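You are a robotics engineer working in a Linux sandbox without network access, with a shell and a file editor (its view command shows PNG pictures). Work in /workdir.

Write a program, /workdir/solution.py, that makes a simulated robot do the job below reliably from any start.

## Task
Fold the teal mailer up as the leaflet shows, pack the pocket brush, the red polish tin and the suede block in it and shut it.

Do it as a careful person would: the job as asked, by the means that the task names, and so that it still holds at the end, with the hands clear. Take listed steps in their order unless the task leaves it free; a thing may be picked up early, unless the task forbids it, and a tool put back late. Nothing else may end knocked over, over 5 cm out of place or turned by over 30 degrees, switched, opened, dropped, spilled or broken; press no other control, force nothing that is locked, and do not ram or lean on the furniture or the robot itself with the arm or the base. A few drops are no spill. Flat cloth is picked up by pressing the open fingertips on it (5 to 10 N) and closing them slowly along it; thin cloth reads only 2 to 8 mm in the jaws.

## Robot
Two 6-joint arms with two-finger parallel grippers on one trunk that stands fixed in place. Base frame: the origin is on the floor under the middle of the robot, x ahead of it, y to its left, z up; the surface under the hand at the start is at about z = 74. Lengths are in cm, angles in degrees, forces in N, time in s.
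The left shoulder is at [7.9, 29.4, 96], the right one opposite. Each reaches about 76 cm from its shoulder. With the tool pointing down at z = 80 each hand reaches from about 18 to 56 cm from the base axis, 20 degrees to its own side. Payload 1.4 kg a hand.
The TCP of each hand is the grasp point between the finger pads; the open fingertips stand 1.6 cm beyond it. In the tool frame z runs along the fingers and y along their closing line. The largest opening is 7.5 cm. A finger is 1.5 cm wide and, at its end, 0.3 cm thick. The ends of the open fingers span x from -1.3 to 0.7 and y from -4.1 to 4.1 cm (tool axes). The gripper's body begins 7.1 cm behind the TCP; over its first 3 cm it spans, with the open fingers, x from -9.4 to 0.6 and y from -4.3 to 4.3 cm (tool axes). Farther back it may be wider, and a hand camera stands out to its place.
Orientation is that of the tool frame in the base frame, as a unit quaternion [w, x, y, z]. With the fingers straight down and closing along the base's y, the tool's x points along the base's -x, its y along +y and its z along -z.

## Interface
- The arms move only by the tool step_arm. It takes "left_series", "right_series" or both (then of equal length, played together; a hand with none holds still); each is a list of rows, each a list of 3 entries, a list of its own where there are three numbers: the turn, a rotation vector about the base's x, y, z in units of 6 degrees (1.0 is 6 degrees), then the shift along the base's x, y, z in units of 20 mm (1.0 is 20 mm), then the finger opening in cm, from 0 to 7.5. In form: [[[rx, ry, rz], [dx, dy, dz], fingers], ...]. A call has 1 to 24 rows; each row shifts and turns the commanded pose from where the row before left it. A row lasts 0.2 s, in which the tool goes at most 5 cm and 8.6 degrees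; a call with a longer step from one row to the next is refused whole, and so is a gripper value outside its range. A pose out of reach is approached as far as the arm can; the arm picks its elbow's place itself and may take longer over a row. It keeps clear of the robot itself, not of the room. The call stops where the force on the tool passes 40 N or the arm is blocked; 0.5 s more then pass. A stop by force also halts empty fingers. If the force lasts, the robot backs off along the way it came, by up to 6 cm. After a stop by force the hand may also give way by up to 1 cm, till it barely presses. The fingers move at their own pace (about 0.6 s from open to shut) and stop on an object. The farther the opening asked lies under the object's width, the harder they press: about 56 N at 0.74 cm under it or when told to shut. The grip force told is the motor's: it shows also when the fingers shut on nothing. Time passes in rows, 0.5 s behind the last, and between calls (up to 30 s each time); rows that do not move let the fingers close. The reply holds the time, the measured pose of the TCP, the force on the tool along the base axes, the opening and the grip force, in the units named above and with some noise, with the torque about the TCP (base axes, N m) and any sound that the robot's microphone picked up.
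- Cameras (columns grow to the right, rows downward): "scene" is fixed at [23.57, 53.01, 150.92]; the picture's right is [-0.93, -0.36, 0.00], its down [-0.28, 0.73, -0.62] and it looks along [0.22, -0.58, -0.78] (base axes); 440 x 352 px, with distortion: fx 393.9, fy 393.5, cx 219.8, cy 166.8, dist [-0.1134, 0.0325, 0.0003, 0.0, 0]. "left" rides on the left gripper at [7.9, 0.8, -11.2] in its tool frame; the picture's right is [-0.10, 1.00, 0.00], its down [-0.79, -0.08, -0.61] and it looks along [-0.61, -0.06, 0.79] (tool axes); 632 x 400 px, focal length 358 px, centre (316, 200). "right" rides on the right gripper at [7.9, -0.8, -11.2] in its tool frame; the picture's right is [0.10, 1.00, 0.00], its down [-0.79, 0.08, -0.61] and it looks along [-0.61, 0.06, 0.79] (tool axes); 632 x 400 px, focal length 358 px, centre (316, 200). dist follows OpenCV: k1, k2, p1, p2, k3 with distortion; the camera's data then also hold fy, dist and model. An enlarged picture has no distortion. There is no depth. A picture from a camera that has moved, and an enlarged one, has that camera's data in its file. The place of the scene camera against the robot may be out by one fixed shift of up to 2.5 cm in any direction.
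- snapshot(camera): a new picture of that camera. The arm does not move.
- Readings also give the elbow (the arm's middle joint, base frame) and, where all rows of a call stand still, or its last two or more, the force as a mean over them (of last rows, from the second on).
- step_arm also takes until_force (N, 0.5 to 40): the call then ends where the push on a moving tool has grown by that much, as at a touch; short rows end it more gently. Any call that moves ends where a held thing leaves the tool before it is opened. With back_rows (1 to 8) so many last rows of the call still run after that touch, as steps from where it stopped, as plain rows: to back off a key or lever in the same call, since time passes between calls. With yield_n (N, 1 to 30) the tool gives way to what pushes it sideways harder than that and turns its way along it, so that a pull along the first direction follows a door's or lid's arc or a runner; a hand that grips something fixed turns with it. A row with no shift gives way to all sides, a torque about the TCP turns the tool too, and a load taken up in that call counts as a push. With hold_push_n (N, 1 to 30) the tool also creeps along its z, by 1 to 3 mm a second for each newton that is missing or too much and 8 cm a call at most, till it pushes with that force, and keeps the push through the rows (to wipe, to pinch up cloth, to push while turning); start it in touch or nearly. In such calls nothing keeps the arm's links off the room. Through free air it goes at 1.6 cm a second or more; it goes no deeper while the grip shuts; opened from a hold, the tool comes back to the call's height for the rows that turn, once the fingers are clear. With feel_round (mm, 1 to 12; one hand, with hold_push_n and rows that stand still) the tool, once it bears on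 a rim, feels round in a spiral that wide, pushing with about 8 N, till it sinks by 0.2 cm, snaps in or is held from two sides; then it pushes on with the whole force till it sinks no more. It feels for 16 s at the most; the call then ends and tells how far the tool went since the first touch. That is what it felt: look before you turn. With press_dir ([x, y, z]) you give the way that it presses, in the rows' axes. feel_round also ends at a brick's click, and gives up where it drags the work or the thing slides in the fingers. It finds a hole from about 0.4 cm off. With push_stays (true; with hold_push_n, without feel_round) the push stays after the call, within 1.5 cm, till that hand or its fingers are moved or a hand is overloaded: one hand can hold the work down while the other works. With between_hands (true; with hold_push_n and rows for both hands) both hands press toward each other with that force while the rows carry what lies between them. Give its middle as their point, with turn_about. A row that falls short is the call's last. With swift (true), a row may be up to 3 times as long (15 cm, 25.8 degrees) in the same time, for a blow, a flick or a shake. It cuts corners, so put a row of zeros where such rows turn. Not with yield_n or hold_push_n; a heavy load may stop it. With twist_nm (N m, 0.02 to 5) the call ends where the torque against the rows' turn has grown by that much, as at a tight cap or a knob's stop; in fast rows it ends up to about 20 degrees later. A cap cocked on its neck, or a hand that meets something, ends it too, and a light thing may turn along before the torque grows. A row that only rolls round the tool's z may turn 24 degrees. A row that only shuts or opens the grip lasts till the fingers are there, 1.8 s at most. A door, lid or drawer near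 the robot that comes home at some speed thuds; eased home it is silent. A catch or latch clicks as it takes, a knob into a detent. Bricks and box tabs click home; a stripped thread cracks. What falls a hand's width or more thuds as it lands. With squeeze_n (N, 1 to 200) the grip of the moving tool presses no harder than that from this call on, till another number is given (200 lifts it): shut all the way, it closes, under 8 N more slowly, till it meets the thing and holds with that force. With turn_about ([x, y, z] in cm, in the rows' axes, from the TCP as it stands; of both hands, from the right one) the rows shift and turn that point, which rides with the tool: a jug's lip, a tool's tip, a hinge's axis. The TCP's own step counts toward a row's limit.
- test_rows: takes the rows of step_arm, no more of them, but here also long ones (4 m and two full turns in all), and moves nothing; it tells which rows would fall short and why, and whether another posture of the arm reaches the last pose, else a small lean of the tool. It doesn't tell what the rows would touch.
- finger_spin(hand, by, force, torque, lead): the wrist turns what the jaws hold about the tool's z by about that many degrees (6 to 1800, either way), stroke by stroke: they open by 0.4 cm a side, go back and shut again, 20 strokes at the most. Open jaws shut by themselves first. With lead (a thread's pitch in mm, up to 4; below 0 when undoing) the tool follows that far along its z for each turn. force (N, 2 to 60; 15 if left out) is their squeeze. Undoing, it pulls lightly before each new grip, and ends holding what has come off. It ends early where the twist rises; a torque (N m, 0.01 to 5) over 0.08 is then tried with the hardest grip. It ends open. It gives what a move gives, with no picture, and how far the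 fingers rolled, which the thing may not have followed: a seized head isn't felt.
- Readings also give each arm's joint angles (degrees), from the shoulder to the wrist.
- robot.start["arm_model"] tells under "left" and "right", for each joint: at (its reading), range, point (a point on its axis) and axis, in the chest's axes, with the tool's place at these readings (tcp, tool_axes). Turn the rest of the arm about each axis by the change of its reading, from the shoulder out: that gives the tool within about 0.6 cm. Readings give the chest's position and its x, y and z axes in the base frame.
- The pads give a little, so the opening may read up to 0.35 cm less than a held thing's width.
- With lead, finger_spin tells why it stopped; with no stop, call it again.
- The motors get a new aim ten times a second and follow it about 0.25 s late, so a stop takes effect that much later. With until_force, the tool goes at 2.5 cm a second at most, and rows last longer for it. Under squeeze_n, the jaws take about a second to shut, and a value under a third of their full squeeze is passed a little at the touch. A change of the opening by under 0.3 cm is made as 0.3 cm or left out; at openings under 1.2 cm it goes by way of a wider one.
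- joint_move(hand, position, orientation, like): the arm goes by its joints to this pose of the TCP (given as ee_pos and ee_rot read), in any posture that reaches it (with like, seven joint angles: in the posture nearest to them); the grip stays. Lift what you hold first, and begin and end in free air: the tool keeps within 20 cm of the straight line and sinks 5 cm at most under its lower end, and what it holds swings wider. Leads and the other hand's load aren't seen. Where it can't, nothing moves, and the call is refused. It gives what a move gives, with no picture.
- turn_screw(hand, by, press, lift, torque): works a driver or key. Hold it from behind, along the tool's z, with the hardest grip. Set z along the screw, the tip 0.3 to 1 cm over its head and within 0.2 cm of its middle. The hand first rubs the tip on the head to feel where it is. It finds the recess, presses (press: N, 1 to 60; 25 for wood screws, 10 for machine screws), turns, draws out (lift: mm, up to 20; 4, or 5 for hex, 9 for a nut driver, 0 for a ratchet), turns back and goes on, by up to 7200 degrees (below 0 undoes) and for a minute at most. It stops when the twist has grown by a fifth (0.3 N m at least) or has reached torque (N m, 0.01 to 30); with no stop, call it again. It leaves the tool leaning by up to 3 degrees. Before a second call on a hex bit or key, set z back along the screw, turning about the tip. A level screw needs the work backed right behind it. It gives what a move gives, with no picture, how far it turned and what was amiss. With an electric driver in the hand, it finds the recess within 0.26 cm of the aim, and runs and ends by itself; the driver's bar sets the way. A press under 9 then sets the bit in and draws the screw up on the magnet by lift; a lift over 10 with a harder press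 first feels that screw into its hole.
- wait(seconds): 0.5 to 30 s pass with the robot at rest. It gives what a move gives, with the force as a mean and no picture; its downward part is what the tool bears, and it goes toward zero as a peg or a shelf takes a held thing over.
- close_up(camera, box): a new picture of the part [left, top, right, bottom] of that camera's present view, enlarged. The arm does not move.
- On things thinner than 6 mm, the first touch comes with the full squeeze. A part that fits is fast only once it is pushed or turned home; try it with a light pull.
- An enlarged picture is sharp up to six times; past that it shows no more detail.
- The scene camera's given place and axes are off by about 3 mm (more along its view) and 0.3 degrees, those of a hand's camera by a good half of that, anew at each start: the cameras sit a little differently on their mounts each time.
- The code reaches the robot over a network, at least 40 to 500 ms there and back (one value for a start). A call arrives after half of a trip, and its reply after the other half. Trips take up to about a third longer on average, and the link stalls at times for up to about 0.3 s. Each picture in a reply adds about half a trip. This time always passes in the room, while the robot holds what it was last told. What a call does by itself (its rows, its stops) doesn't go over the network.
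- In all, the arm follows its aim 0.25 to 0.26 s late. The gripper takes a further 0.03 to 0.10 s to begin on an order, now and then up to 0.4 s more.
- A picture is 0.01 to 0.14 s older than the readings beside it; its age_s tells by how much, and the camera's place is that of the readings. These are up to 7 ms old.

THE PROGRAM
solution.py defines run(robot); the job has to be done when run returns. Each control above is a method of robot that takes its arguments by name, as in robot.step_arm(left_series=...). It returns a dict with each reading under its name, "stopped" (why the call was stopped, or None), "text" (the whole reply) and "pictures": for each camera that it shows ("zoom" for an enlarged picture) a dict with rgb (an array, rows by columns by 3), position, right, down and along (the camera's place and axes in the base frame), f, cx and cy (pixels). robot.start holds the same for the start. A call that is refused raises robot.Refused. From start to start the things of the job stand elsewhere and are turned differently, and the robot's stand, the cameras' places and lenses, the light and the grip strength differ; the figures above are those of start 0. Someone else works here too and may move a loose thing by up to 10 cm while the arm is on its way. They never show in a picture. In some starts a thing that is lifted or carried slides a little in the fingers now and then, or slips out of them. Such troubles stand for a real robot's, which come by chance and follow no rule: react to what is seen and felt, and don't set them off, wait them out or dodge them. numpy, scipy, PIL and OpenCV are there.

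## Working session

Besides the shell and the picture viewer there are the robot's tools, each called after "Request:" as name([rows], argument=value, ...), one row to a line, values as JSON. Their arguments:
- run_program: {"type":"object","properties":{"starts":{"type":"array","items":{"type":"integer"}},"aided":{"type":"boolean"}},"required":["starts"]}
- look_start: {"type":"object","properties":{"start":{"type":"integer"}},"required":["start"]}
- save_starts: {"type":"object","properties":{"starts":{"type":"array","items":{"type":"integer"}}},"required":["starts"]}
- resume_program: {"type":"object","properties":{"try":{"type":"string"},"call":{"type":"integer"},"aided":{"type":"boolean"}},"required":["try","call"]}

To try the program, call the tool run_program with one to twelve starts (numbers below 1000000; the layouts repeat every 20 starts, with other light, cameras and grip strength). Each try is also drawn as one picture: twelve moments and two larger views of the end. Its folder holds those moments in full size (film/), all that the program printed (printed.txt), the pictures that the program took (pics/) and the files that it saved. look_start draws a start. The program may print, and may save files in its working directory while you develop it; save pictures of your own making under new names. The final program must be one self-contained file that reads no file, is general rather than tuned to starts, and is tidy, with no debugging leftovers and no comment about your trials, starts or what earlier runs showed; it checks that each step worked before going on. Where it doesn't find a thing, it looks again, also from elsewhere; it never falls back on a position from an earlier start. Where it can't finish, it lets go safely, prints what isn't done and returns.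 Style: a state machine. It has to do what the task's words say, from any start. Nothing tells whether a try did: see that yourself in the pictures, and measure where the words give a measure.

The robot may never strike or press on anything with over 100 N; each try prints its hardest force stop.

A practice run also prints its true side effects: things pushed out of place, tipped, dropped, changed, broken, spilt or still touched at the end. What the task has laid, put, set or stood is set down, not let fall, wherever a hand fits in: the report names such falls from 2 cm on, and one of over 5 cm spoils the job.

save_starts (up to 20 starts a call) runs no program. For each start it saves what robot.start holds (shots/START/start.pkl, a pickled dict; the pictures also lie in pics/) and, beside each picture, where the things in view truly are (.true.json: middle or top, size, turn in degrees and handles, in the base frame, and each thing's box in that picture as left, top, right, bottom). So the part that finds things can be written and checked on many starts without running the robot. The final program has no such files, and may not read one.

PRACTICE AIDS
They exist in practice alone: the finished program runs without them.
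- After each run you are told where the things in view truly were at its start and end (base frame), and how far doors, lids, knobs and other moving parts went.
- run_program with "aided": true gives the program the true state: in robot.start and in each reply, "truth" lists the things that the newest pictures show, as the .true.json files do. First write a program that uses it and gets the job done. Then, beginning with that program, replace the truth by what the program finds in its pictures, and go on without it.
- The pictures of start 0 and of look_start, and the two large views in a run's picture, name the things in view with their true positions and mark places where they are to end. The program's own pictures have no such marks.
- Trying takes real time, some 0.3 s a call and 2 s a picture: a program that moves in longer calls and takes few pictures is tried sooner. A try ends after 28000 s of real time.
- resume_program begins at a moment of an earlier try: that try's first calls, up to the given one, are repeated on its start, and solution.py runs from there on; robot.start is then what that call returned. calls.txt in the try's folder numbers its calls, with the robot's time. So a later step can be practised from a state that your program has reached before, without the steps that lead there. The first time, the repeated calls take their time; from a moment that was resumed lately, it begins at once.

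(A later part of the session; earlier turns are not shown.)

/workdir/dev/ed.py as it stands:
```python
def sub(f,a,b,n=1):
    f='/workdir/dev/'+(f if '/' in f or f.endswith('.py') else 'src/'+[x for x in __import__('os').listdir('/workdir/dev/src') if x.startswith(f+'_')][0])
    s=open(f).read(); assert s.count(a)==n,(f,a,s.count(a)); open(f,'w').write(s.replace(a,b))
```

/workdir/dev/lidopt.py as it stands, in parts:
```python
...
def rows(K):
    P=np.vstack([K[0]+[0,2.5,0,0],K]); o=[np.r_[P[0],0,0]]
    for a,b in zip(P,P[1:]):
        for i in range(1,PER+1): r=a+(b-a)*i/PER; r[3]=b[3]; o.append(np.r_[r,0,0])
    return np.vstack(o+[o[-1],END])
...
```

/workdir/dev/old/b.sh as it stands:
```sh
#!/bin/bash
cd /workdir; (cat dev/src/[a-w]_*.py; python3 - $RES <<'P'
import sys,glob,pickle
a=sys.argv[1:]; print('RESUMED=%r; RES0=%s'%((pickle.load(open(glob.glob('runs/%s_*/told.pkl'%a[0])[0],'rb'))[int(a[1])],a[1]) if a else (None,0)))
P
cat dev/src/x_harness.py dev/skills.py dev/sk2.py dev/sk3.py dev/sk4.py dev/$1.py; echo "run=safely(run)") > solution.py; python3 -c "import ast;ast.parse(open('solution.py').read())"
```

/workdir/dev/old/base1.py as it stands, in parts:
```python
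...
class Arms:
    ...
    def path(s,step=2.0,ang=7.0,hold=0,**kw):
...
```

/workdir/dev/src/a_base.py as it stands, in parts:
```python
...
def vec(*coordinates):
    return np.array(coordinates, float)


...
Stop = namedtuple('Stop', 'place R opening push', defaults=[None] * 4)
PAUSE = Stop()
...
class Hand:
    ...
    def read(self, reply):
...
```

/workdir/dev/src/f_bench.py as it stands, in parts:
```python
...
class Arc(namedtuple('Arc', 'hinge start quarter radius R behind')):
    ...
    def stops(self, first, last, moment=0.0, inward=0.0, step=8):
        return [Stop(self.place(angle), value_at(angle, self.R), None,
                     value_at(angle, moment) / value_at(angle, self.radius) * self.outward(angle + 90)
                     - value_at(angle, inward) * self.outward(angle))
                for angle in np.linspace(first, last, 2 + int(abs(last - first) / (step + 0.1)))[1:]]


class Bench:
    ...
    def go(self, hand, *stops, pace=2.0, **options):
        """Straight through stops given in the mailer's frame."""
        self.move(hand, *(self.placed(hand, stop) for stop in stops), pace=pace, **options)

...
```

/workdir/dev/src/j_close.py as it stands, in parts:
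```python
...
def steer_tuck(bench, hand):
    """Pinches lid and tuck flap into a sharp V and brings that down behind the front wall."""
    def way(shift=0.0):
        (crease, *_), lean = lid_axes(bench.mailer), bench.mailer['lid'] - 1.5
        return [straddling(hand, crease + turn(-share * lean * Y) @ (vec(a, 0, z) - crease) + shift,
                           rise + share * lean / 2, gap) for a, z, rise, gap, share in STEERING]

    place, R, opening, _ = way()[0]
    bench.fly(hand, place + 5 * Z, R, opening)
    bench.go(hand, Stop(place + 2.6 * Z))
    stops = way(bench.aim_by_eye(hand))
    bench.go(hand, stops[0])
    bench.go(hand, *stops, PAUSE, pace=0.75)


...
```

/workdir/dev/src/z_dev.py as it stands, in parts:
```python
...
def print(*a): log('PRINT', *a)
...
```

```bash
cd /workdir; cat dev/lidv.py; cat dev/lidopt.py; cat /tmp/t2.py; cat /tmp/t3.py; cat /tmp/a1.py; cat dev/x.sh; cat dev/b.sh
```

```text
"""Vectorised 2D model of the lid being shut by one hand. rows: (n_rows, 6, batch): a, z, rise, gap, push a, push z."""
import numpy as np, pickle, os
R_=np.pi/180
if not os.path.exists('/workdir/dev/lidC.pkl'):
    G={}; exec(open('/workdir/dev/src/a_base.py').read(),G); globals().update({k:G[k] for k in ('arm_chain','arm_joints','pointing','JOINT_STIFFNESS','FINGERTIP','turn_between','Y')})
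    Cs=[]
    for rise in np.maximum(np.arange(-30,71,10),-10):
        f=np.array([np.sin(rise*R_),0,-np.cos(rise*R_)]); R=pointing(f*np.cos(20*R_)-Y*np.sin(20*R_),Y)
        q=arm_joints(1,np.array([43,0,85.])-R@FINGERTIP,R); q=last if q is None else q; last=q
        def P(q):
            *_,t,R2=arm_chain(1,q); p=t+R2@FINGERTIP; return np.array([p[0],p[2],-turn_between(R,R2)[1]*R_,p[1]])
        J=np.array([P(q+.01*s)-P(q) for s in np.eye(6)]).T/(.01*R_); C=J@np.diag(R_/JOINT_STIFFNESS)@J.T; Cs.append([C[:3,:3],np.outer(C[3,:3],C[3,:3])/C[3,3]]); print(rise,C[:2,:2].round(2).ravel(),(Cs[-1][0]-Cs[-1][1])[:2,:2].round(2).ravel())
    pickle.dump(np.array(Cs),open('/workdir/dev/lidC.pkl','wb'))
CS=pickle.load(open('/workdir/dev/lidC.pkl','rb')).reshape(11,18)
F4=np.float32
def foot(px,pz,ax,az,dx,dz,ln):
    t=np.clip((px-ax)*dx+(pz-az)*dz,0,ln); return ax+t*dx,az+t*dz
def sim(rows,D,N=220,show=None):
    rows=rows.astype(F4); D={k:np.asarray(v,F4) for k,v in D.items()}; B=rows.shape[2]; z=lambda:np.zeros(B,F4)
    L=D['L']+z(); T=D['T']+z(); X=z(); Zb=z()-D['W']/120; ph=z(); u=np.zeros((3,B),F4); gap=rows[0,3].copy(); aim=gap.copy()
    Lmax=D['Lmax']+z(); Lrest=.63*np.maximum(0,Lmax-13); Trest=D['T']-6+z(); kT=D['MT']/72; fr={}; prev=rows[0]
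    dL,dT,dX,dZ,dph=z(),z(),z(),z(),z(); oh=None; mu=D['mu']
    M=dict(entry=z()+9,tilt=z(),wall=z()+9,Tmax=z(),reach=z(),force=z(),X=z(),low=z()+9); entered=np.zeros(B,bool)
    for ri,row in enumerate(rows):
        d=row[3]-aim; aim=np.where(abs(d)>=.3,row[3],np.where(abs(d)>=.2,aim+np.sign(d)*.3,aim)).astype(F4)
        k=np.clip((row[2]+30)/10,0,9.999); i0=k.astype(int); w=(k-i0)[:,None]; C=(CS[i0]*(1-w)+CS[i0+1]*w).T; C=((C[:9]-D['grip']*C[9:])*D['soft']).astype(F4)
        for i in range(N):
            s=(i+1)/N; c=prev+(row-prev)*F4(s); gap+=np.clip(aim-gap,-1.6/N,1.6/N)
            hx=c[0]+D['ex']+u[0]; hz=c[1]+D['ez']+u[1]; th=(c[2]+D['er'])*F4(R_)+u[2]; cs,sn=np.cos(th),np.sin(th); g=(gap+D['eg'])/2+F4(.15)
            cp,sp=np.cos(ph),np.sin(ph)
            Hx=X+4.85*cp-5.27*sp; Hz=Zb+4.85*sp+5.27*cp; a1=L*F4(R_)+ph; a2=a1+T*F4(R_)
            l=(-np.sin(a1),np.cos(a1)); t=(-np.sin(a2),np.cos(a2)); Ax=Hx+9.39*l[0]; Az=Hz+9.39*l[1]; Ex=Ax+4.67*t[0]; Ez=Az+4.67*t[1]
            Wx=X-4.85*cp-5.1*sp; Wz=Zb-4.85*sp+5.1*cp
            QL,QT,QX,QZ,Qp,Fx,Fz,Fm=z(),z(),z(),z()-D['W'],z(),z(),z(),z()
            tips={sg:(hx+sg*g*cs+.05*sn,hz+sg*g*sn-.05*cs) for sg in (1,-1)}
            if oh is None: oh=tips
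            cons=[]
            for sg,(px,pz) in tips.items():
                fx,fz=-sn+sg*.03*cs,cs+sg*.03*sn
                cons.append((sg,0,px,pz,*foot(px,pz,Hx,Hz,*l,9.39),(-l[1],l[0]) if sg>0 else None)); cons.append((sg,1,px,pz,*foot(px,pz,Ax,Az,*t,4.67),(-t[1],t[0])))
                cons.append((sg,0,*foot(Ax,Az,px,pz,fx,fz,7),Ax,Az,(-sg*fz,sg*fx)))
                if sg<0: cons.append((sg,1,*foot(Ex,Ez,px,pz,fx,fz,7),Ex,Ez,None))
            cons.append((0,1,Wx,Wz,*foot(Wx,Wz,Ax,Az,*t,4.67),None)); cons.append((0,1,*foot(Ex,Ez,Wx,Wz,sp,-cp,5),Ex,Ez,None))
            for j,(sg,k,x1,z1,x2,z2,nin) in enumerate(cons):
                nx,nz=x2-x1,z2-z1; dd=np.sqrt(nx*nx+nz*nz)+F4(1e-6)
                if nin: dd=np.where((nx*nin[0]+nz*nin[1]<-.99*dd)&(dd<.3),-dd,dd)
                Nn=np.maximum(0,F4(.25 if sg else .2)-dd)*40
                if not Nn.any(): fr[j]=0; continue
                nx/=dd; nz/=dd; rx,rz=x2-Hx,z2-Hz; vx=-rz*dL; vz=rx*dL
                if k: qx,qz=x2-Ax,z2-Az; vx-=qz*dT; vz+=qx*dT
                if sg: bx,bz=x2-X,z2-Zb; vx+=dX-bz*dph-(tips[sg][0]-oh[sg][0]); vz+=dZ+bx*dph-(tips[sg][1]-oh[sg][1])
                m=(mu if sg else F4(.3))*Nn; f=fr[j]=np.clip(fr.get(j,0)-25*(vz*nx-vx*nz),-m,m); fx=Nn*nx-f*nz; fz=Nn*nz+f*nx
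                QL+=rx*fz-rz*fx
                if k: QT+=qx*fz-qz*fx
                if sg: QX+=fx; QZ+=fz; Qp+=bx*fz-bz*fx; Fx-=fx; Fz-=fz; Fm-=(x1-hx)*fz-(z1-hz)*fx
                if sg<0 and k: M['reach']=np.maximum(M['reach'],np.where((Nn>.5)&(L>D['L']+10)&~entered,np.hypot(qx,qz),0))
            oh=tips; Nt=z()
            for e in (4.85,-4.85):
                n=np.maximum(0,-(Zb+e*sp))*60; QZ+=n; Qp+=e*cp*n; Nt+=n
            f=fr['t']=np.clip(fr.get('t',0)-40*dX,-D['mut']*Nt,D['mut']*Nt); QX+=f
            Lmax=np.maximum(Lmax,L); span=np.maximum(13,.37*Lmax+8.2); Lrest=np.clip(Lrest,L-span,L+span); Trest=np.maximum(Trest,T-72)
            q=QL-D['ML']/span*(L-Lrest)-20*np.maximum(0,L-91); fl=1.2+D['rub']*(L>30); dL=(q-np.clip(q,-fl,fl))/13000
            q=QT-kT*(T-Trest); dT=(q-np.clip(q,-1.2,1.2))/2200
            dX=QX/300; dZ=QZ/400; dph=Qp/36000
            L+=dL/F4(R_); T+=dT/F4(R_); X+=dX; Zb+=dZ; ph+=dph
            Fx+=c[4]; Fz+=c[5]
            for a in range(3): u[a]+=(C[3*a]*Fx+C[3*a+1]*Fz+C[3*a+2]*Fm-u[a])*F4(.008)
            if i%6==0:
                new=~entered&(Ez<Wz+.25); M['entry']=np.where(new,Ex-Wx-.16,M['entry']); entered|=new
                M['tilt']=np.maximum(M['tilt'],abs(ph)/F4(R_)); M['Tmax']=np.maximum(M['Tmax'],T); M['X']=np.maximum(M['X'],abs(X)); M['low']=np.minimum(M['low'],Ez)
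                px,pz=tips[-1]; M['wall']=np.minimum(M['wall'],np.hypot(px-Wx,np.maximum(0,pz-Wz))+9*(row[3]>4.9)); M['force']=np.maximum(M['force'],np.hypot(Fx-c[4],Fz-c[5]))
        prev=row
        if show is not None: b=show; print(ri,'L%.0f T%.0f X%.1f tilt%.0f pose[%.1f %.1f] e[%.1f %.1f] F[%.1f %.1f] g%.1f'%(L[b],T[b],X[b],ph[b]/R_,hx[b],hz[b],u[0,b],u[1,b],c[4,b]-Fx[b],c[5,b]-Fz[b],gap[b]))
    M['entry']=np.where(entered,M['entry'],-3); M.update(L=L,T=T,inside=(Ex>Wx)&(Ez<Wz-.5),Ez=Ez); return M
NOM=dict(L=0,T=66,Lmax=0,ex=0,ez=0,eg=0,er=0,ML=13,MT=12,mu=.6,mut=.5,W=1.3,rub=0,soft=1,grip=.5)
def draw(n,seed,retry=False,s=1.):
    r=np.random.default_rng(seed); U=lambda a,b:(a+b)/2+s*(b-a)*((r.permutation(n)+r.random(n))/n-.5)
    D=dict(L=U(-3,6),T=U(52,70),Lmax=np.zeros(n),ex=U(-.7,.7),ez=U(-.9,.4),eg=U(-.2,.2),er=U(-5,5),ML=U(10,17),MT=U(9.5,16),mu=U(.45,.8),mut=U(.3,.6),W=U(.6,1.5),rub=U(0,3),soft=U(.85,1.15),grip=U(0,1))
    if retry: D.update(L=U(48,56),T=U(50,68),Lmax=np.zeros(n)+85)
    return D
import sys,time,pickle; sys.path.insert(0,'/workdir/dev'); import numpy as np, lidv
np.set_printoptions(precision=1,suppress=True,linewidth=150)
START=np.array([4.6,19.,13]); PER=3
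K0=np.array([[4.4,16.2,13,3.9],[3.4,13.9,13,2.8],[1.9,12.4,14,2.2],[.2,11.3,20,2.2],[-1.3,9.8,28,2.2],[-2.2,8.2,35,2.2],[-2.4,7.0,38,2.2]])
END=np.array([[-3.2,6.3,30,5,0,-1],[-3.3,6.6,20,5,0,-2],[-3.3,6.7,10,5,0,-2],[-3.4,6.7,5,5,0,-2]])
def rows(K):
    P=np.vstack([K[0]+[0,2.5,0,0],K]); o=[np.r_[P[0],0,0]]
    for a,b in zip(P,P[1:]):
        for i in range(1,PER+1): r=a+(b-a)*i/PER; r[3]=b[3]; o.append(np.r_[r,0,0])
    return np.vstack(o+[o[-1],END])
def costs(M):
    p=lambda v:np.maximum(0,v)
    return (2*~M['inside']+np.minimum(p(1.5-M['entry']),3)**1.5+.1*np.minimum(p(M['tilt']-1.5),10)+.3*np.minimum(p(M['X']-.5),3)+.05*np.minimum(p(M['Tmax']-134),20)
            +.8*p(M['reach']-3.2)+p(.7-M['wall'])+p(2.7-M['low'])*.7+.05*np.minimum(p(M['force']-8),10)+.03*p(70-M['L']))
def evaluate(Ks,D):
    n=len(D['L']); R=np.repeat(np.stack([rows(K) for K in Ks],2),n,2); M=lidv.sim(R,{k:np.tile(v,len(Ks)) for k,v in D.items()},N=200)
    return np.nan_to_num(costs(M),nan=20).reshape(len(Ks),n),M
if __name__=='__main__':
    seed=int(sys.argv[1]); r=np.random.default_rng(seed); mean=pickle.load(open('/tmp/lid%d.pkl'%(seed-2),'rb')); sd=np.tile([.35,.35,4,.25],(len(K0),1))
    for g in range(int(sys.argv[2])):
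        n=r.normal(size=(30,*K0.shape)); n=(n+np.roll(n,1,1)*.7)/1.22; Ks=mean+np.vstack([n,-n])*sd; Ks[0]=mean; Ks[:,:,2]=np.clip(Ks[:,:,2],-8,45); Ks[:,:,3]=np.clip(Ks[:,:,3],1.25,6)
        c,M=evaluate(Ks,lidv.draw(28,seed*1000+g)); c=c.mean(1)+.0006*(np.diff(Ks[:,:,2],2)**2).sum(1)+.01*(np.diff(Ks[:,:,:2],2,1)**2).sum((1,2))
        e=Ks[np.argsort(c)[:12]]; sd=np.maximum(.85*sd+.15*np.sqrt(((e-mean)**2).mean(0)),[.1,.1,1.2,.08]); mean=.3*mean+.7*e.mean(0)
        print(g,'%.2f %.2f in %.2f'%(c[0],c.min(),M['inside'][:28].mean()),flush=True); pickle.dump(mean,open('/tmp/lid%d.pkl'%seed,'wb'))
    print(mean)
import sys; sys.path.insert(0,'/workdir/dev'); from lidopt import *
for seed in sys.argv[1:]:
    K=pickle.load(open('/tmp/lid%s.pkl'%seed,'rb'))
    for s in (1,.6):
        D=lidv.draw(300,77,s=s); c,M=evaluate([K],D)
        print(seed,s,'cost %.2f in %.2f'%(c.mean(),M['inside'].mean()),' '.join('%s%s'%(k,np.percentile(M[k],[5,50,95])) for k in ('entry','tilt','X','Tmax','reach','wall','low','force','L')))
        if s==1: print('   ',' '.join('%s %.2f'%(k,np.corrcoef(D[k],M['inside'])[0,1]) for k in D if D[k].std()))
lidv.sim(rows(K)[:,:,None],lidv.NOM,N=200,show=0)
import sys; sys.path.insert(0,'/workdir/dev'); from lidopt import *
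K=np.array([(4.0,16.2,6,3.7),(3.7,13.8,7,4.3),(2.9,12.1,11,3.5),(1.0,10.9,18,2.3),(-1.0,9.5,27,2.3),(-2.8,7.8,38,2.3),(-4.2,5.6,44,1.7)])
def leant(K,L0,sh,rs):
    K=K.copy()
    for k,s in zip(K,sh):
        a=np.radians(L0*s); d=k[:2]-[4.85,5.27]; k[:2]=[4.85+d[0]*np.cos(a)-d[1]*np.sin(a),5.27+d[0]*np.sin(a)+d[1]*np.cos(a)]; k[2]+=rs*L0*s
    return K
for L0,sh,rs in ((0,[0]*7,0),(12,[0]*7,0),(12,[1,1,.8,.5,.2,0,0],.5),(12,[1,1,1,.7,.4,.2,0],1),(25,[1,1,.8,.5,.2,0,0],.5),(25,[1,1,1,.7,.4,.2,0],1),(25,[1,1,1,.7,.4,.2,0],.5)):
    D=lidv.draw(200,78); D['L']=D['L']-1.5*(L0>0)+L0; D['Lmax']+=(L0/.63+10)*(L0>0); c,M=evaluate([leant(K,L0,sh,rs)],D)
    print(L0,sh,rs,'cost %.2f in %.2f'%(c.mean(),M['inside'].mean()),' '.join('%s%s'%(k,np.percentile(M[k],[5,50,95])) for k in ('entry','tilt','X','Tmax')))
job.back_aim = 88
job.advance(); job.state=None
#!/bin/bash
# dev/x.sh "run call" file : build with the experiment in file run after the resume
RES="$1" AFTER="exec(base64.b64decode('$(base64 -w0 $2)').decode(),{**globals(),'job':job,'bench':bench})" /workdir/dev/b.sh
#!/bin/bash
# [RES="067 123"] [STOP=state] [REC=n] [MAXC=n] [AFTER="python"] dev/b.sh   -> solution.py with harness;  dev/b.sh final -> plain
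cd /workdir
if [ "$1" = final ]; then cat dev/src/[a-w]_*.py > solution.py; else
(cat dev/src/[a-w]_*.py dev/src/z_dev.py; python3 - $RES <<'P'
import sys,glob,pickle,base64,os
a=sys.argv[1:]; R=None; n=0
if a:
    f=open(glob.glob(('runs/%s/points.pkl' if '_' in a[0] else 'runs/%s_*/points.pkl')%a[0])[0],'rb')
    while 1:
        n,b=pickle.load(f)
        if n==int(a[1]): break
    R=base64.b64encode(b)
E=os.environ.get
print('RESUMED=%r; RES0=%d; STOP_AT=%r; MAX_RECOVER=%s; MAX_CALLS=%s; AFTER_RESUME=%r'%(R,n,E('STOP'),E('REC',6),E('MAXC',1500),E('AFTER','')))
P
) > solution.py; fi; python3 -c "import ast;ast.parse(open('solution.py').read())"
```

```bash
cd /workdir; ls runs | tail -20; grep -n "def shut_lid" -A45 runs/092_start46/solution.py; cat dev/src/z_dev.py
```

```text
089_start39
090_start37
091_start37
092_start35
092_start37
092_start38
092_start39
092_start42
092_start43
092_start46
092_start47
092_start48
092_start50
092_start51
092_start52
093_start51
094_start52
095_start42
096_start42
097_start42
2211:def shut_lid(bench, hand):
2212-    """Steers the tuck flap in behind the front wall and presses the lid down; returns the lid's angle as felt."""
2213-    def straddle(on_lid, on_flap, push=NO_PUSH):
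2214-        fingers = np.cross(Y, unit(on_lid - on_flap))
2215-        fingers *= -np.sign(fingers[2])
2216-        return Stop((on_lid + on_flap) / 2, pointing(fingers * cos(20) - hand.side * Y * sin(20), hand.side * Y),
2217-                    min(OPEN, np.linalg.norm(on_lid - on_flap)), push)
2218-
2219-    def steering(lid, tuck, slack=0.0, down=5.4):
2220-        """One fingertip behind the lid and one before the flap hold both at these angles."""
2221-        crease, up, inward = lid_axes(bench.mailer.but({'lid': lid}))
2222-        reach, rise = np.interp(lid, [25, 55], [2.4, 3.0]), np.interp(lid, [15, 60], [13, 38])
2223-        on_flap = crease + LID * up + reach * (up * cos(tuck) + inward * sin(tuck)) + vec(0.15, 0, -0.15)
2224-        across = vec(cos(rise), 0, sin(rise))
2225-        gap = slack - (0.25 + reach * sin(tuck)) / (across @ inward)
2226-        return straddle(on_flap + gap * across, on_flap, down * vec(np.interp(lid, [25, 55], [0, 0.13]), 0, -1))
2227-
2228-    def pressing(lid, push, rise=-8, distance=6.5):
2229-        crease, up, inward = lid_axes(bench.mailer.but({'lid': lid}))
2230-        on_lid = crease + distance * up - 0.25 * inward
2231-        return straddle(on_lid, on_lid - 5 * vec(cos(rise), 0, sin(rise)), push)
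2232-
2233-    lid, tuck = bench.mailer['lid'], bench.mailer['tuck']
2234-    if lid < 70:
2235-        place, R, opening, _ = steering(lid, tuck, 1.3, 0)
2236-        bench.fly(hand, place + 5 * Z, R, opening)
2237-        bench.go(hand, Stop(place + 0.5 * Z))
2238-        upright = min(lid, 0)
2239-        bench.go(hand, steering((lid + upright) / 2 + 2, (tuck + 116) / 2, 1.3, 2), steering(upright + 6, 116, 0.4), PAUSE,
2240-                 *(steering(angle, np.interp(angle, [20, 62], [116, 119.5])) for angle in np.linspace(upright + 15, 62, 6)),
2241-                 PAUSE, pace=0.7)
2242-        bench.go(hand, steering(70, 116.5), PAUSE, pace=0.5)
2243-        bench.go(hand, pressing(73, -2 * Z, 5, 6), PAUSE, PAUSE)
2244-    else:
2245-        bench.fly(hand, pressing(73, NO_PUSH).place + 5 * Z, *pressing(73, NO_PUSH)[1:3])
2246-    bench.go(hand, pressing(73, -2 * Z))
2247-    bench.go(hand, *(stop for angle in (80, 86, 91) for stop in (pressing(angle, -2 * Z), PAUSE)), pace=0.5)
2248-    bench.go(hand, Stop(push=-7 * Z), PAUSE, PAUSE)
2249-    reached = 91 - np.degrees(max(0, hand.pose[0][2] - hand.goal[0][2]) / 6.5)
2250-    bench.go(hand, Stop(push=NO_PUSH), Stop(vec(-3, 0, 12)), pace=0.7)
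2251-    bench.expect({'back': 91.5, 'lid': reached, 'tuck': 179 - reached, part(LEFT, 'wing'): 90, part(RIGHT, 'wing'): 90})
2252-    return reached
2253-
2254-
2255-# ---------------------------------------------------------------- the state machine
2256-


# ======== development harness (not part of the final program)
import sys, time, pickle, io, zlib, base64, types, traceback
np.set_printoptions(precision=1, suppress=True, linewidth=200)
_G = globals(); _LOG = open('log.txt', 'w'); _TR = open('trace.txt', 'w'); _SPY = [None]; _JOB = [None]
def log(*a):
    s = ' '.join(map(str, a)); n = _SPY[0].n if _SPY[0] else 0
    for f in (_LOG, _TR): f.write(f'{n} {s}\n'); f.flush()
def trace(s): _TR.write(f'{_SPY[0].n}   {s}\n'); _TR.flush()
def print(*a): log('PRINT', *a)
TRUE_NAME = {'front': 'front wall', 'back': 'back wall', 'lid': 'lid', 'tuck': 'tuck flap'}
for _s in (1, -1):
    for _a, _b in (('outer', 'outer wall'), ('top', 'wall top'), ('inner', 'inner wall'), ('front ear',) * 2, ('back ear',) * 2, ('wing', 'lid wing')):
        TRUE_NAME[part(_s, _a)] = part(_s, _b)
def short(n): return ''.join(w[0] for w in n.split()).upper()
def tidy(v): return str(np.round(v, 1)).replace('  ', ' ').replace('[ ', '[').replace('. ', ' ').replace('.]', ']').replace('  ', ' ').replace('-0 ', '0 ')
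class Spy:
    def __init__(s, robot):
        s.robot = robot; s.start = robot.start; s.Refused = robot.Refused; s.T = {}; s.n = RES0; s.time = 0; s.seen = {}; s.upd(robot.start)
    def upd(s, r):
        for t in r.get('truth', []): s.T[t['name']] = t
        s.now = {t['name'] for t in r.get('truth', [])}; s.time = r.get('time', s.time)
        odd = {k: r[k] for k in r if not k.startswith(('left_', 'right_', 'chest', 'time', 'truth', 'text', 'pictures', 'stopped', 'left joints', 'right joints', 'arm_model')) and 'so far' not in k and 'head' not in k}
        if odd and not r.get('pictures'): log('NOTE', str(odd)[:200])
        if r.get('stopped'): log('STOP', r['stopped'])
    def __getattr__(s, k):
        def f(**kw):
            s.n += 1; r = getattr(s.robot, k)(**kw); s.upd(r); return r
        return f
    def mailer(s):
        m = s.T.get('teal mailer')
        return m and {'x': m['centre'][0], 'y': m['centre'][1], 'heading': m['yaw'] + 90, **{k: s.T['teal mailer ' + v]['now'] for k, v in TRUE_NAME.items() if 'teal mailer ' + v in s.now}}
    def changes(s):
        t = s.mailer(); o = []
        if not t: return ''
        m = s.T['teal mailer']; p = np.array([*m['centre'], t['heading'], m['tilt']], float); p[2] -= 74
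        if (abs(p - s.seen.get('M', 0)) > [.15, .15, .15, 1.2, 1.2]).any(): s.seen['M'] = p; o.append('M' + tidy(p))
        for k in CREASES:
            if k in t and abs(t[k] - s.seen.get(k, 0)) > 1.5: s.seen[k] = t[k]; o.append('%s=%.0f' % (short(k), t[k]))
        for n, u in s.T.items():
            if not n.startswith('teal') and 'centre' in u:
                p = np.array([*u['centre'], u['yaw'] + 90, u.get('tilt', 0)], float)
                if (abs(p - s.seen.get(n, 0)) > [.2, .2, .15, 3, 3]).any(): s.seen[n] = p; o.append(n.split()[-1] + tidy(p))
        return ' '.join(o)
class _P(pickle.Pickler):
    def persistent_id(s, o):
        if isinstance(o, Spy): return ('spy',)
        if isinstance(o, (type, types.FunctionType)) and _G.get(o.__name__) is o and not o.__module__.startswith(('numpy', 'scipy', 'collections')): return ('g', o.__name__)
        if isinstance(o, types.FunctionType) and '<locals>' in o.__qualname__:
            return ('fn', o.__qualname__, dict(zip(o.__code__.co_freevars, [c.cell_contents for c in o.__closure__ or ()])))
class _U(pickle.Unpickler):
    def persistent_load(s, p):
        if p[0] == 'spy': return _SPY[0]
        if p[0] == 'g': return _G[p[1]]
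        outer, _, inner = p[1].split('.'); code = next(c for c in _ORIG.get(outer, _G[outer]).__code__.co_consts if getattr(c, 'co_name', 0) == inner)
        return types.FunctionType(code, _G, inner, None, tuple(types.CellType(p[2][n]) for n in code.co_freevars))
_ORIG = {}
def dumps(o): b = io.BytesIO(); _P(b, 4).dump(o); return zlib.compress(b.getvalue(), 1)
def loads(b): return _U(io.BytesIO(zlib.decompress(b))).load()
def hook(owner, name):
    def deco(f):
        orig = owner[name] if isinstance(owner, dict) else getattr(owner, name)
        def g(*a, **k): return f(orig, *a, **k)
        g.__name__ = name; g.__qualname__ = name
        if isinstance(owner, dict): _ORIG[name] = orig; owner[name] = g
        else: setattr(owner, name, g)
    return deco
def caller():
    f = sys._getframe(2)
    while f.f_code.co_name in ('g', '_', 'move', 'go', 'play', 'fly', 'travel', 'sweep', 'home', 'views', 'release', 'back_off', 'look', 'check'): last = f.f_code.co_name; f = f.f_back
    return f'{f.f_code.co_name}:{f.f_lineno - f.f_code.co_firstlineno}' + ('' if last in ('go', 'move', 'g') else '/' + last)
@hook(Body, 'play')
def _(orig, self, ways, **kw):
    try: return orig(self, ways, **kw)
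    finally:
        m = _JOB[0].bench.mailer; M = m.axes if m else np.eye(3)
        trace(caller() + ''.join(' |%s e%s F%s g%.1f' % (h.name[0], tidy((h.pose[0] - h.goal[0]) @ M), tidy(np.round(h.felt @ M)), h.gap) for h in ways) + ' | ' + _SPY[0].changes())
@hook(Bench, 'picture')
def _(orig, self, hand):
    p = orig(self, hand); p.n = _K[0]; _K[0] += 1; return p
_K = [0]
@hook(Body, 'anchor')
def _(orig, self, h):
    q, (p, R) = h.q, h.reading; orig(self, h); log(' anchor', h.name, h.adrift, tidy(h.reading[0] - p), tidy(turn_between(R, h.reading[1])))
def light(ps): return [(p.n, p.camera, p.q, p.gap, p.other_arm) for p in ps]
_SEEN = open('seen.pkl', 'wb')
def record(*a): pickle.dump(dumps(a), _SEEN); _SEEN.flush()
@hook(Bench, 'follow')
def _(orig, self, pictures, ranges):
    before = self.mailer; t0 = time.process_time(); ok = orig(self, pictures, ranges); t = _SPY[0].mailer(); m = self.mailer
    record('follow', _SPY[0].n, light(pictures), before.values, ranges, self.locked, m.values, t)
    o = ' '.join('%s=%.0f' % (short(k), m[k]) + ('(%.0f)' % t[k] if t and k in t else '') for k in CREASES if k in ranges or t and k in t and abs(t[k] - m[k]) > 4)
    d = ' d' + tidy([m['x'] - t['x'], m['y'] - t['y'], wrapped(m['heading'] - t['heading'])]) if t else ''
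    log(' saw' if ok else ' MISS', caller(), tidy([m['x'], m['y'], m['heading']]) + d, o, 'm%.0f/%.2f' % match(pictures, m), '%.1fs' % (time.process_time() - t0)); return ok
@hook(Bench, 'aim_by_eye')
def _(orig, self, hand):
    r = orig(self, hand); e = (hand.goal[0] - hand.pose[0]) @ self.mailer.axes; t = _SPY[0].mailer()
    log(' eye sag', tidy(e), 'seen', tidy(r - e), 'L=%.0f(%.0f)' % (self.mailer['lid'], _SPY[0].T['teal mailer lid']['now']), 'd', tidy([self.mailer['x'] - t['x'], self.mailer['y'] - t['y']])); return r
def things_line(bench):
    o = []
    for t in bench.things:
        u = next((v for n, v in _SPY[0].T.items() if n.split()[-1] == t.name.split()[-1]), None)
        if not t.pose: o.append(t.name.split()[-1] + '?'); continue
        p = np.r_[t.pose[0][:2], bearing(t.pose[1][:, 0])]
        o.append(t.name.split()[-1] + tidy(p) + ('*' if t in bench.packed else '') + ('d' + tidy([*(p[:2] - u['centre'][:2]), 0 if t.round else (p[2] - u['yaw']) % 180 - 90]) if u else ''))
    return ' '.join(o)
for _n in ('locate', 'inspect_box', 'calibrate_on_blank'):
    @hook(_G, _n)
    def _(orig, bench, *a, _n=_n):
        try: return orig(bench, *a)
        finally: log(' ' + _n, things_line(bench), *([tidy(h.errors[:6]) for h in bench.hands.values()] if _n[0] == 'c' else []))
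@hook(_G, 'pick_up')
def _(orig, bench, thing, g, *a):
    log(' pick', thing.name, g.hand.name, 'cost %.1f lean %.0f out %.0f open %.1f' % (g.cost, g.lean, bearing(g.R[:, 0]), g.opening)); return orig(bench, thing, g, *a)
def run(robot):
    spy = _SPY[0] = Spy(robot); job = _JOB[0] = loads(base64.b64decode(RESUMED)) if RESUMED else Job(spy); points = open('points.pkl', 'wb')
    if RESUMED: exec(AFTER_RESUME, _G, {'job': job, 'bench': job.bench})
    try:
        while job.state:
            try:
                pickle.dump((spy.n, dumps(job)), points); points.flush(); log('STATE', job.state.__name__, 't=%.0f' % spy.time, 'upset' * job.upset)
                if job.state.__name__ == STOP_AT or spy.n > MAX_CALLS: return
                job.advance()
            except Setback as setback:
                log('SETBACK', setback, [f.name for f in traceback.extract_tb(sys.exc_info()[2]) if f.name not in ('g', '_')][1:]); job.upset = True
                if job.tries['recover'] >= MAX_RECOVER: return
        log('DONE', 't=%.0f' % spy.time, spy.mailer() and {short(k): round(v) for k, v in spy.mailer().items()})
    except GiveUp as reason:
        log('GIVEUP', reason); job.clear_hands()
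    except Exception:
        log('CRASH', traceback.format_exc()[-900:])
```

```bash
cd /workdir; grep -n "FINGERTIP" dev/src/a_base.py | head; cat runs/097_start42/trace.txt | cut -c1-220; sed -n 1,30p runs/096_start42/trace.txt | cut -c1-200
```

```text
93:FINGERTIP = np.array([0, 0, 1.6])
176:        return root + errors[6:9] + lean @ (tcp + R @ FINGERTIP - root), lean @ R
181:        q = arm_joints(self.side, root + back @ (place - R @ FINGERTIP - root - self.errors[6:9]), back @ R)
503   shut:16/home |r e[-0.1 -0.1 0.1] F[0 0 -2] g7.5 | M[45.4 0 0.1 -2 0 ] F=90 B=90 T=53 LO=90 LT=93 LI=86 LW=89 RO=90 RT=90 RW=99 brush[46 4.9 75.2 -5 0 ] tin[45.9 0.5 75.1 233 0 ] block[45.6 -4.6 75.1 -1 0 ]
504   steer_tuck:8/fly |l e[0 0.1 -0.4] F[-5 3 12] g3.7 | 
505   steer_tuck:9 |l e[-0.2 0 -0.6] F[-3 2 9] g3.7 | T=64
506  eye sag [0.2 0 0.6] seen [0.4 0 0.9] L=4(1) d [0.2 -0.6]
507   steer_tuck:11 |l e[-0.2 0.2 -0.6] F[-2 2 8] g3.7 | RI=89
508   steer_tuck:12 |l e[1.2 -0.5 1.9] F[0 0 -4] g1.8 | M[46.7 -0.8 0.1 -3 0 ] L=60 T=105 RFE=89 brush[47.3 4.1 75.2 -6 0 ] tin[47.3 -0.3 75.1 232 0 ] block[46.9 -5.4 75.1 -2 0 ]
509   press_lid:8 |l e[-0.4 0 -0.7] F[-1 1 2] g5.0 | L=82 T=68
510   press_lid:11 |l e[0.1 0.1 -0.7] F[-1 1 3] g5.0 | 
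511   press_lid:12 |l e[0.2 -0.2 0.4] F[0 -1 -6] g5.0 | F=92 L=87 T=53
512   press_lid:13 |l e[0.2 -0.1 0.3] F[-1 -1 -9] g5.0 | T=47
513   press_lid:15 |l e[-0.1 0.2 -0.6] F[-1 1 6] g5.0 | L=52 T=53
514   shut:20/check |l e[0.1 0 -0.4] F[0 0 2] g7.5 | 
516   shut:20/check |l e[-0.2 0 -0.4] F[-1 0 5] g7.5 | 
517  saw shut:20/check [47 -1.2 356.8] d[0.2 -0.4 -0.2] L=52(52) T=50(53) RW=90(99) m94/0.96 0.5s
517 DONE t=1050 {'X': 47, 'Y': -1, 'H': -3, 'F': 91, 'B': 91, 'L': 52, 'T': 53, 'LO': 90, 'LT': 93, 'LI': 86, 'LW': 89, 'RO': 90, 'RT': 90, 'RW': 99}
502 STATE shut t=1018 
503   shut:16/home |r e[-0.1 -0.1 0.1] F[0 0 -2] g7.5 | M[45.4 0 0.1 -2 0 ] LO=90 LT=93 LI=86 LFE=89 LW=89 RO=90 RT=90 RI=89 RFE=89 RBE=89 RW=99 brush[46 4.9 75.2 -5 0 ] tin[45.9 0.5 75.1 233 0 ] bloc
504   steer_tuck:6/fly |l e[-0.3 0.1 -0.6] F[-5 3 13] g3.7 | F=90 B=90 T=53 LBE=89
505   steer_tuck:7 |l e[-0.5 0.1 -0.9] F[-2 2 7] g3.7 | T=98
506   steer_tuck:8 |l e[-0.1 0 -0.3] F[-1 1 2] g1.7 | M[47.6 -0.6 0.1 -3 0 ] L=79 T=68 brush[47.5 4.4 75.2 -6 0 ] tin[47.2 0.1 75.1 231 0 ] block[46.9 -5 75.1 -3 0 ]
507   press_lid:8 |l e[-0.8 0.3 -1 ] F[-1 2 4] g5.0 | M[49.7 -1 0.1 -8 0 ] L=69 T=80 brush[49.7 4.1 75.2 -10 0 ] tin[49.1 -0.3 75.1 227 0 ] block[48.6 -5.4 75.1 -7 0 ]
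508   press_lid:11 |l e[-0.5 0.4 -0.9] F[0 1 4] g5.0 | L=66
509   press_lid:12 |l e[-0.6 0.3 -0.9] F[0 0 -1] g5.0 | L=73
510   press_lid:13 |l e[-1.2 0.8 -2.4] F[0 0 -1] g5.0 | L=76 T=77
511   press_lid:15 |l e[-0.4 0.1 -0.6] F[-1 2 7] g5.0 | M[50.4 -1.3 0.1 -6 0 ] L=37 T=70 brush[50.3 3.8 75.2 -8 0 ] tin[49.8 -0.6 75.1 229 0 ] block[49.5 -5.7 75.1 -5 0 ]
512   shut:20/check |l e[0 0.1 -0.3] F[-1 0 3] g7.5 | M[51.8 -1.1 0.1 -8 0 ] T=68 brush[51.7 3.9 75.2 -10 0 ] tin[50.9 -0.4 75.1 227 0 ] block[50.6 -5.6 75.1 -7 0 ]
514   shut:20/check |l e[0 0 -0.4] F[-1 0 3] g7.5 | 
515  saw shut:20/check [52 -1.6 351.5] d[0.2 -0.5 -0.5] L=35(37) T=68(68) RW=91(99) m87/0.82 1.4s
515 STATE shut t=1049 
516   press_down:3/fly |r e[-0.1 -0.2 -0.2] F[0 2 0] g0.0 | 
517   press_down:5 |r e[-0.2 -0.2 0.1] F[1 2 -1] g0.0 | 
518   press_down:6 |r e[-0.1 0 0.1] F[1 1 -9] g0.0 | RT=97 RI=84
519   reopen_lid:7/fly |l e[-0.3 0.1 -0.3] F[0 0 0] g0.0 | 
520   reopen_lid:8 |l e[-0.2 0.1 -0.5] F[1 1 -2] g0.0 | 
521   reopen_lid:9/sweep |l e[0.1 0 -0.2] F[1 1 -1] g0.0 | L=16 T=63
522   reopen_lid:9/sweep |l e[0.1 0.1 -0.1] F[1 1 -2] g0.0 | L=1 T=56
523   reopen_lid:9/sweep |l e[0 0 -0.5] F[0 1 -1] g0.0 | L=-17
524   reopen_lid:9/sweep |l e[-0.1 0 -0.5] F[1 0 -2] g0.0 | L=-32
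525   reopen_lid:10 |l e[0 -0.1 -0.4] F[-2 0 2] g0.0 | L=-5
526   lift_off:1/back_off |r e[-0.1 -0.1 -0.3] F[-1 -2 1] g0.0 | 
527   free_hands:3/home |r e[-0.1 -0.1 0 ] F[0 0 2] g0.0 | 
528   shut:10/check |l e[-0.1 -0.1 -0.3] F[-2 0 5] g7.5 | 
530   shut:10/check |l e[-0.2 0 -0.4] F[-2 1 7] g7.5 | 
531  saw shut:10/check [52.2 -1.5 352.5] d[0.4 -0.4 0.5] L=-7(-5) T=54(56) LW=94(89) RW=93(99) m82/0.79 1.5s
531 STATE shut t=1084 
```

```bash
cd /workdir; sed -n '/^class Hand/,$p' dev/src/a_base.py
```

```text
class Hand:
    """One arm: what it reads, what it was told, and by how much its readings are off."""

    def __init__(self, side, reply):
        self.side, self.name = side, SIDE_NAME[side]
        self.errors = np.zeros(15)  # joint zeros, shoulder's shift and turn, camera's turn
        self.finger = 0.0  # where on the closing line pushes act
        self.adrift = False  # whether a stop has left it unsure what the arm was last told
        self.read(reply)
        self.rest()
        self.opening = min(self.gap, OPEN)

    def read(self, reply):
        rotation = Rotation.from_quat(np.roll(reply[f'{self.name}_ee_rot'], -1)).as_matrix()
        self.reading = np.array(reply[f'{self.name}_ee_pos'], float), rotation
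        self.posture = [float(angle) for angle in reply[f'{self.name}_joint angles']]
        self.q = arm_joints(self.side, *self.reading)
        if self.q is None:
            self.q = np.delete(self.posture, 2)
        self.gap = float(reply[f'{self.name}_finger_gap'])
        self.force = np.array(reply[f'{self.name}_contact_force'], float)

    def rest(self):
        """Takes the arm's present place as its aim."""
        self.aim, self.told, self.play, self.push = self.q.copy(), self.reading, np.zeros(6), NO_PUSH

    def pose_at(self, q, errors=None):
        errors = self.errors if errors is None else errors
        *_, tcp, R = arm_chain(self.side, q + errors[:6])
        lean, root = turn(errors[9:12]), shoulder(self.side)
        return root + errors[6:9] + lean @ (tcp + R @ FINGERTIP - root), lean @ R

    def joints_for(self, place, R, margin=1.0):
        """Readings at which the fingertips truly have this pose, or None."""
        back, root = turn(-self.errors[9:12]), shoulder(self.side)
        q = arm_joints(self.side, root + back @ (place - R @ FINGERTIP - root - self.errors[6:9]), back @ R)
        if q is None:
            return None
        q -= self.errors[:6]
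        return q if np.all(q > JOINT_LOW + margin) and np.all(q < JOINT_HIGH - margin) else None

    def joints_near(self, place, R, q):
        """Like joints_for, but at a joint's end the hand may lean a little otherwise; q lies close by."""
        def miss(angles):
            reached, reached_R = self.pose_at(angles)
            return np.append(100 * (reached - place), turn_between(R, reached_R))

        exact = self.joints_for(place, R)
        if exact is not None:
            return exact
        low, high = np.maximum(JOINT_LOW + 1, [-180, -180, 18, -180, -180, -180]), JOINT_HIGH - 1
        near = least_squares(miss, np.clip(q, low, high), bounds=(low, high), xtol=1e-4)
        if np.linalg.norm(near.fun) > 12:
            raise Setback(f'the {self.name} hand does not reach {np.round(place)}')
        return near.x

    @property
    def pose(self):
        return self.pose_at(self.q)

    @property
    def goal(self):
        return self.pose_at(self.aim)

    def levers(self, q, finger=0.0):
        """How far a fingertip moves for a radian of each joint; finger is its place on the closing line."""
        def tip(angles):
            place, R = self.pose_at(angles)
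            return place + finger * R[:, 1]
        return np.array([tip(q + 0.01 * step) - tip(q) for step in np.eye(6)]) / np.radians(0.01)

    @property
    def felt(self):
        """The force that the fingertip exerts, from how far the joints lag behind what they were told."""
        told = arm_joints(self.side, *self.told)
        lag = (self.aim if told is None else told) - self.q
        levers = self.levers(self.q, self.finger) / (JOINT_STIFFNESS * JOINT_PLAY)[:, None]
        return np.linalg.lstsq(levers, lag / JOINT_PLAY, rcond=None)[0]

    def order(self, q, push):
        """The pose to ask for so that the arm gets to q, led by as much as its joints stick and give."""
        give = self.levers(q, self.finger) @ push / JOINT_STIFFNESS if push.any() else 0
        return arm_chain(self.side, np.clip(q + self.play + give, JOINT_LOW + 0.5, JOINT_HIGH - 0.5))[3:]

    def row(self, q, opening, push):
        """The row of step_arm for these joint angles; what is too long for one row is left for the next."""
        self.play = np.clip(self.play + 8 * (q - self.aim), -JOINT_PLAY, JOINT_PLAY)
        tcp, R = self.order(q, push)
        shift, twist = tcp - self.told[0], turn_between(self.told[1], R)
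        share = 1 / max(1, np.linalg.norm(shift) / 4.9, np.linalg.norm(twist) / 8.4)
        self.told = self.told[0] + shift * share, turn(twist * share) @ self.told[1]
        self.aim, self.opening, self.push = q, opening, push
        return [list(twist * share / 6), list(shift * share / 2), float(opening)]

    def line(self, stops, pace, swivel=6.0):
        """(joints, opening, push) for each row of a straight way through the stops."""
        q, (place, R), opening, push, way = self.aim, self.goal, self.opening, self.push, []
        for stop in stops:
            end, end_R, opening, end_push = (old if new is None else new
                                             for old, new in zip((place, R, opening, push), stop))
            twist = turn_between(R, end_R)
            count = max(np.linalg.norm(end - place) / pace, np.linalg.norm(twist) / swivel)
            count = max(1, int(np.ceil(max(count, np.linalg.norm(end_push - push) / 3) - 0.05)))
            for share in np.arange(1, count + 1) / count:
                q = self.joints_near(place + (end - place) * share, turn(twist * share) @ R, q)
                way.append((q, opening, push + (end_push - push) * share))
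            place, R, push = end, end_R, end_push
        return way

    def swing(self, ends, opening):
        """Like line, but straight in the joints from one set of angles to the next: for free air."""
        way = []
        for start, end in zip([self.aim] + ends, ends):
            poses = [self.pose_at(q) for q in np.linspace(start, end, 9)]
            count = 8 * max(max(np.linalg.norm(b[0] - a[0]) / 3.2, np.linalg.norm(turn_between(a[1], b[1])) / 6.4)
                            for a, b in zip(poses, poses[1:]))
            way += [(q, opening, NO_PUSH) for q in np.linspace(start, end, 2 + int(count))[1:]]
        return way

    def compliance(self, direction):
        """By how much the fingertip gives way to a newton along the direction."""
        levers = self.levers(self.q, self.finger) @ direction
        return levers @ np.radians(levers / JOINT_STIFFNESS)


class Body:
    """Both arms."""

    def __init__(self, robot):
        self.robot = robot
        self.hands = {side: Hand(side, robot.start) for side in (LEFT, RIGHT)}
        self.clicks = 0

    def play(self, ways, **options):
        """Plays the ways of one or both hands together."""
        length = max(map(len, ways.values()))
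        for first in range(0, length, 24):
            series = {f'{hand.name}_series': [hand.row(*way[min(i, len(way) - 1)])
                                              for i in range(first, min(first + 24, length))]
                      for hand, way in ways.items()}
            try:
                reply = self.robot.step_arm(**series, **options)
            except self.robot.Refused as refusal:
                self.halt(refusal)
            self.clicks += 'click' in str(reply.get('heard'))
            for hand in self.hands.values():
                hand.read(reply)
            stopped = reply['stopped'] or next((reply[key] for key in reply if 'out of reach' in key), None)
            if stopped:
                self.halt(stopped)

    def halt(self, reason):
        for hand in self.hands.values():
            hand.rest()
            hand.adrift = True
        raise Halted(str(reason))

    def anchor(self, hand):
        """Tells the arm outright, in free air, the pose that the rows should have added up to."""
        with suppress(self.robot.Refused):
            hand.read(self.robot.joint_move(hand=hand.name, position=hand.told[0].tolist(), like=hand.posture,
                                            orientation=np.roll(Rotation.from_matrix(hand.told[1]).as_quat(), 1).tolist()))
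            hand.adrift = False
```

```bash
cd /workdir; cat > /tmp/e.py <<'E'
exec(open('/workdir/dev/ed.py').read())
sub('j','''@ (vec(a, 0, z) - crease) + shift,''','''@ (vec(a, 0, z) - crease) + share * shift,''')
sub('j','''Stop(place + 2.6 * Z))''','''Stop(place + 3.5 * Z))''')
sub('j','''    bench.go(hand, *stops, PAUSE, pace=0.75)
''','''    for stop in stops[1:]: bench.go(hand, stop, pace=0.75)  # DEBUG
''')
E
python3 /tmp/e.py; python3 - <<'E'
import sys; sys.path.insert(0,'/workdir/dev'); from lidopt import *
K=np.array([(4.0,16.2,6,3.7),(3.7,13.8,7,4.3),(2.9,12.1,11,3.5),(1.0,10.9,18,2.3),(-1.0,9.5,27,2.3),(-2.8,7.8,38,2.3),(-4.2,5.6,44,1.7)])
import io,contextlib
f=io.StringIO()
with contextlib.redirect_stdout(f): lidv.sim(rows(K)[:,:,None],{**lidv.NOM,'T':58},N=200,show=0)
print('\n'.join(f.getvalue().split('\n')[::3]))
E
dev/x.sh "092_start46 555" /tmp/a1.py
```

```text
0 L0 T58 X0.0 tilt0 pose[4.0 18.7] e[0.0 0.0] F[0.0 0.0] g3.7
3 L1 T61 X0.0 tilt-0 pose[4.1 16.5] e[0.1 0.3] F[0.1 -1.5] g3.7
6 L3 T94 X0.0 tilt-0 pose[3.8 14.8] e[0.1 1.0] F[0.7 -3.5] g4.3
9 L6 T117 X0.0 tilt-0 pose[3.3 13.5] e[0.4 1.4] F[0.9 -4.8] g3.5
12 L13 T124 X0.0 tilt-0 pose[2.0 12.9] e[1.0 2.0] F[1.5 -5.8] g2.3
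15 L30 T125 X0.0 tilt-0 pose[-0.0 11.5] e[1.0 2.0] F[1.8 -5.0] g2.3
18 L50 T119 X0.0 tilt-0 pose[-2.0 9.5] e[0.8 1.7] F[1.4 -3.9] g2.3
21 L71 T115 X0.0 tilt0 pose[-3.3 7.2] e[0.9 1.6] F[-0.0 -2.6] g1.7
24 L74 T100 X0.0 tilt-0 pose[-3.5 6.4] e[-0.2 -0.2] F[0.3 -1.2] g4.9
```

Request:
resume_program(try="092_start46", call=555, aided=true)

```text
start 46: the program ran to its end; ended at 1067 s after 20 calls; force stops 0; side effects: none; picture: runs/098_start46/film.png
truly, at the start (base frame, cm): teal mailer middle [33.6, 7.1, 74.1], turned -150.0 degrees; pocket brush middle [40.5, 40.7, 75.0], turned 95.0 degrees; teal mailer inside top [33.8, 6.7, 74.2], turned -150.0 degrees; red polish tin middle [40.3, -29.8, 74.9], turned -51.0 degrees; suede block middle [42.9, -21.3, 74.9], turned 6.0 degrees; teal mailer right lid wing middle [33.1, -10.4, 74.1], turned to 0.0 degrees (shut 90.0, open 0.0); teal mailer right back ear middle [28.6, -4.2, 74.1], turned to 0.0 degrees (shut 90.0, open 0.0); teal mailer lid middle [41.0, -5.7, 74.1], turned to -0.0 degrees (shut 90.0, open 0.0); teal mailer back wall middle [37.3, 0.6, 74.1], turned to -0.0 degrees (shut 90.0, open 0.0); teal mailer front wall middle [29.8, 13.5, 74.1], turned to 0.0 degrees (shut 90.0, open 0.0); teal mailer right outer wall middle [24.3, 1.7, 74.1], turned to -0.0 degrees (shut 90.0, open 0.0); teal mailer tuck flap middle [44.5, -11.8, 74.1], turned to -0.0 degrees (shut 90.0, open 0.0); teal mailer right wall top middle [21.9, 0.3, 74.1], turned to -0.0 degrees (shut 90.0, open 0.0); teal mailer left front ear middle [38.5, 18.3, 74.1], turned to -0.0 degrees (shut 90.0, open 0.0); teal mailer right inner wall middle [19.5, -1.1, 74.1], turned to -0.0 degrees (shut 90.0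, open 0.0); teal mailer right front ear middle [21.3, 8.4, 74.1], turned to -0.0 degrees (shut 90.0, open 0.0)
truly, at the end (base frame, cm): teal mailer middle [42.5, -0.4, 74.1], turned -90.0 degrees; teal mailer left wall top middle [42.5, 7.4, 79.3], turned to 91.7 degrees (shut 90.0, open 0.0); teal mailer left lid wing middle [42.4, 6.8, 77.2], turned to 88.8 degrees (shut 90.0, open 0.0); teal mailer left outer wall middle [42.5, 7.7, 76.7], turned to 89.5 degrees (shut 90.0, open 0.0); teal mailer left inner wall middle [42.5, 7.1, 76.8], turned to 87.5 degrees (shut 90.0, open 0.0); teal mailer lid middle [42.5, -0.4, 79.1], turned to 91.3 degrees (shut 90.0, open 0.0); teal mailer front wall middle [37.6, -0.4, 76.7], turned to 89.3 degrees (shut 90.0, open 0.0); teal mailer tuck flap middle [37.8, -0.4, 76.6], turned to 88.2 degrees (shut 90.0, open 0.0); teal mailer back wall middle [47.3, -0.5, 76.7], turned to 91.2 degrees (shut 90.0, open 0.0); teal mailer right wall top middle [42.4, -8.3, 79.3], turned to 90.8 degrees (shut 90.0, open 0.0); teal mailer right lid wing middle [42.4, -7.6, 77.2], turned to 93.8 degrees (shut 90.0, open 0.0); teal mailer right inner wall middle [42.4, -8.0, 76.8], turned to 88.4 degrees (shut 90.0, open 0.0); teal mailer right outer wall middle [42.4, -8.5, 76.7], turned to 89.5 degrees (shut 90.0, open 0.0); leaflet middle [69.0, 6.4, 87.3], turned -89.0 degrees
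truly, parts that move: teal mailer right lid wing turns from 90 (shut) to 0 (open) degrees: 0 at the start, -1.4 to 172 on the way, 93.8 at the end; teal mailer right back ear turns from 90 (shut) to 0 (open) degrees: 0 at the start, -46.2 to 171.1 on the way, 89.4 at the end; teal mailer lid turns from 90 (shut) to 0 (open) degrees: -0 at the start, -3 to 91.3 on the way, 91.3 at the end; teal mailer back wall turns from 90 (shut) to 0 (open) degrees: -0 at the start, -0 to 164.1 on the way, 91.2 at the end; teal mailer front wall turns from 90 (shut) to 0 (open) degrees: 0 at the start, 0 to 90.7 on the way, 89.3 at the end; teal mailer right outer wall turns from 90 (shut) to 0 (open) degrees: -0 at the start, -0 to 90.5 on the way, 89.5 at the end; teal mailer tuck flap turns from 90 (shut) to 0 (open) degrees: -0 at the start, -0.5 to 149.5 on the way, 88.2 at the end; teal mailer right wall top turns from 90 (shut) to 0 (open) degrees: -0 at the start, -0.1 to 103.2 on the way, 90.8 at the end
```

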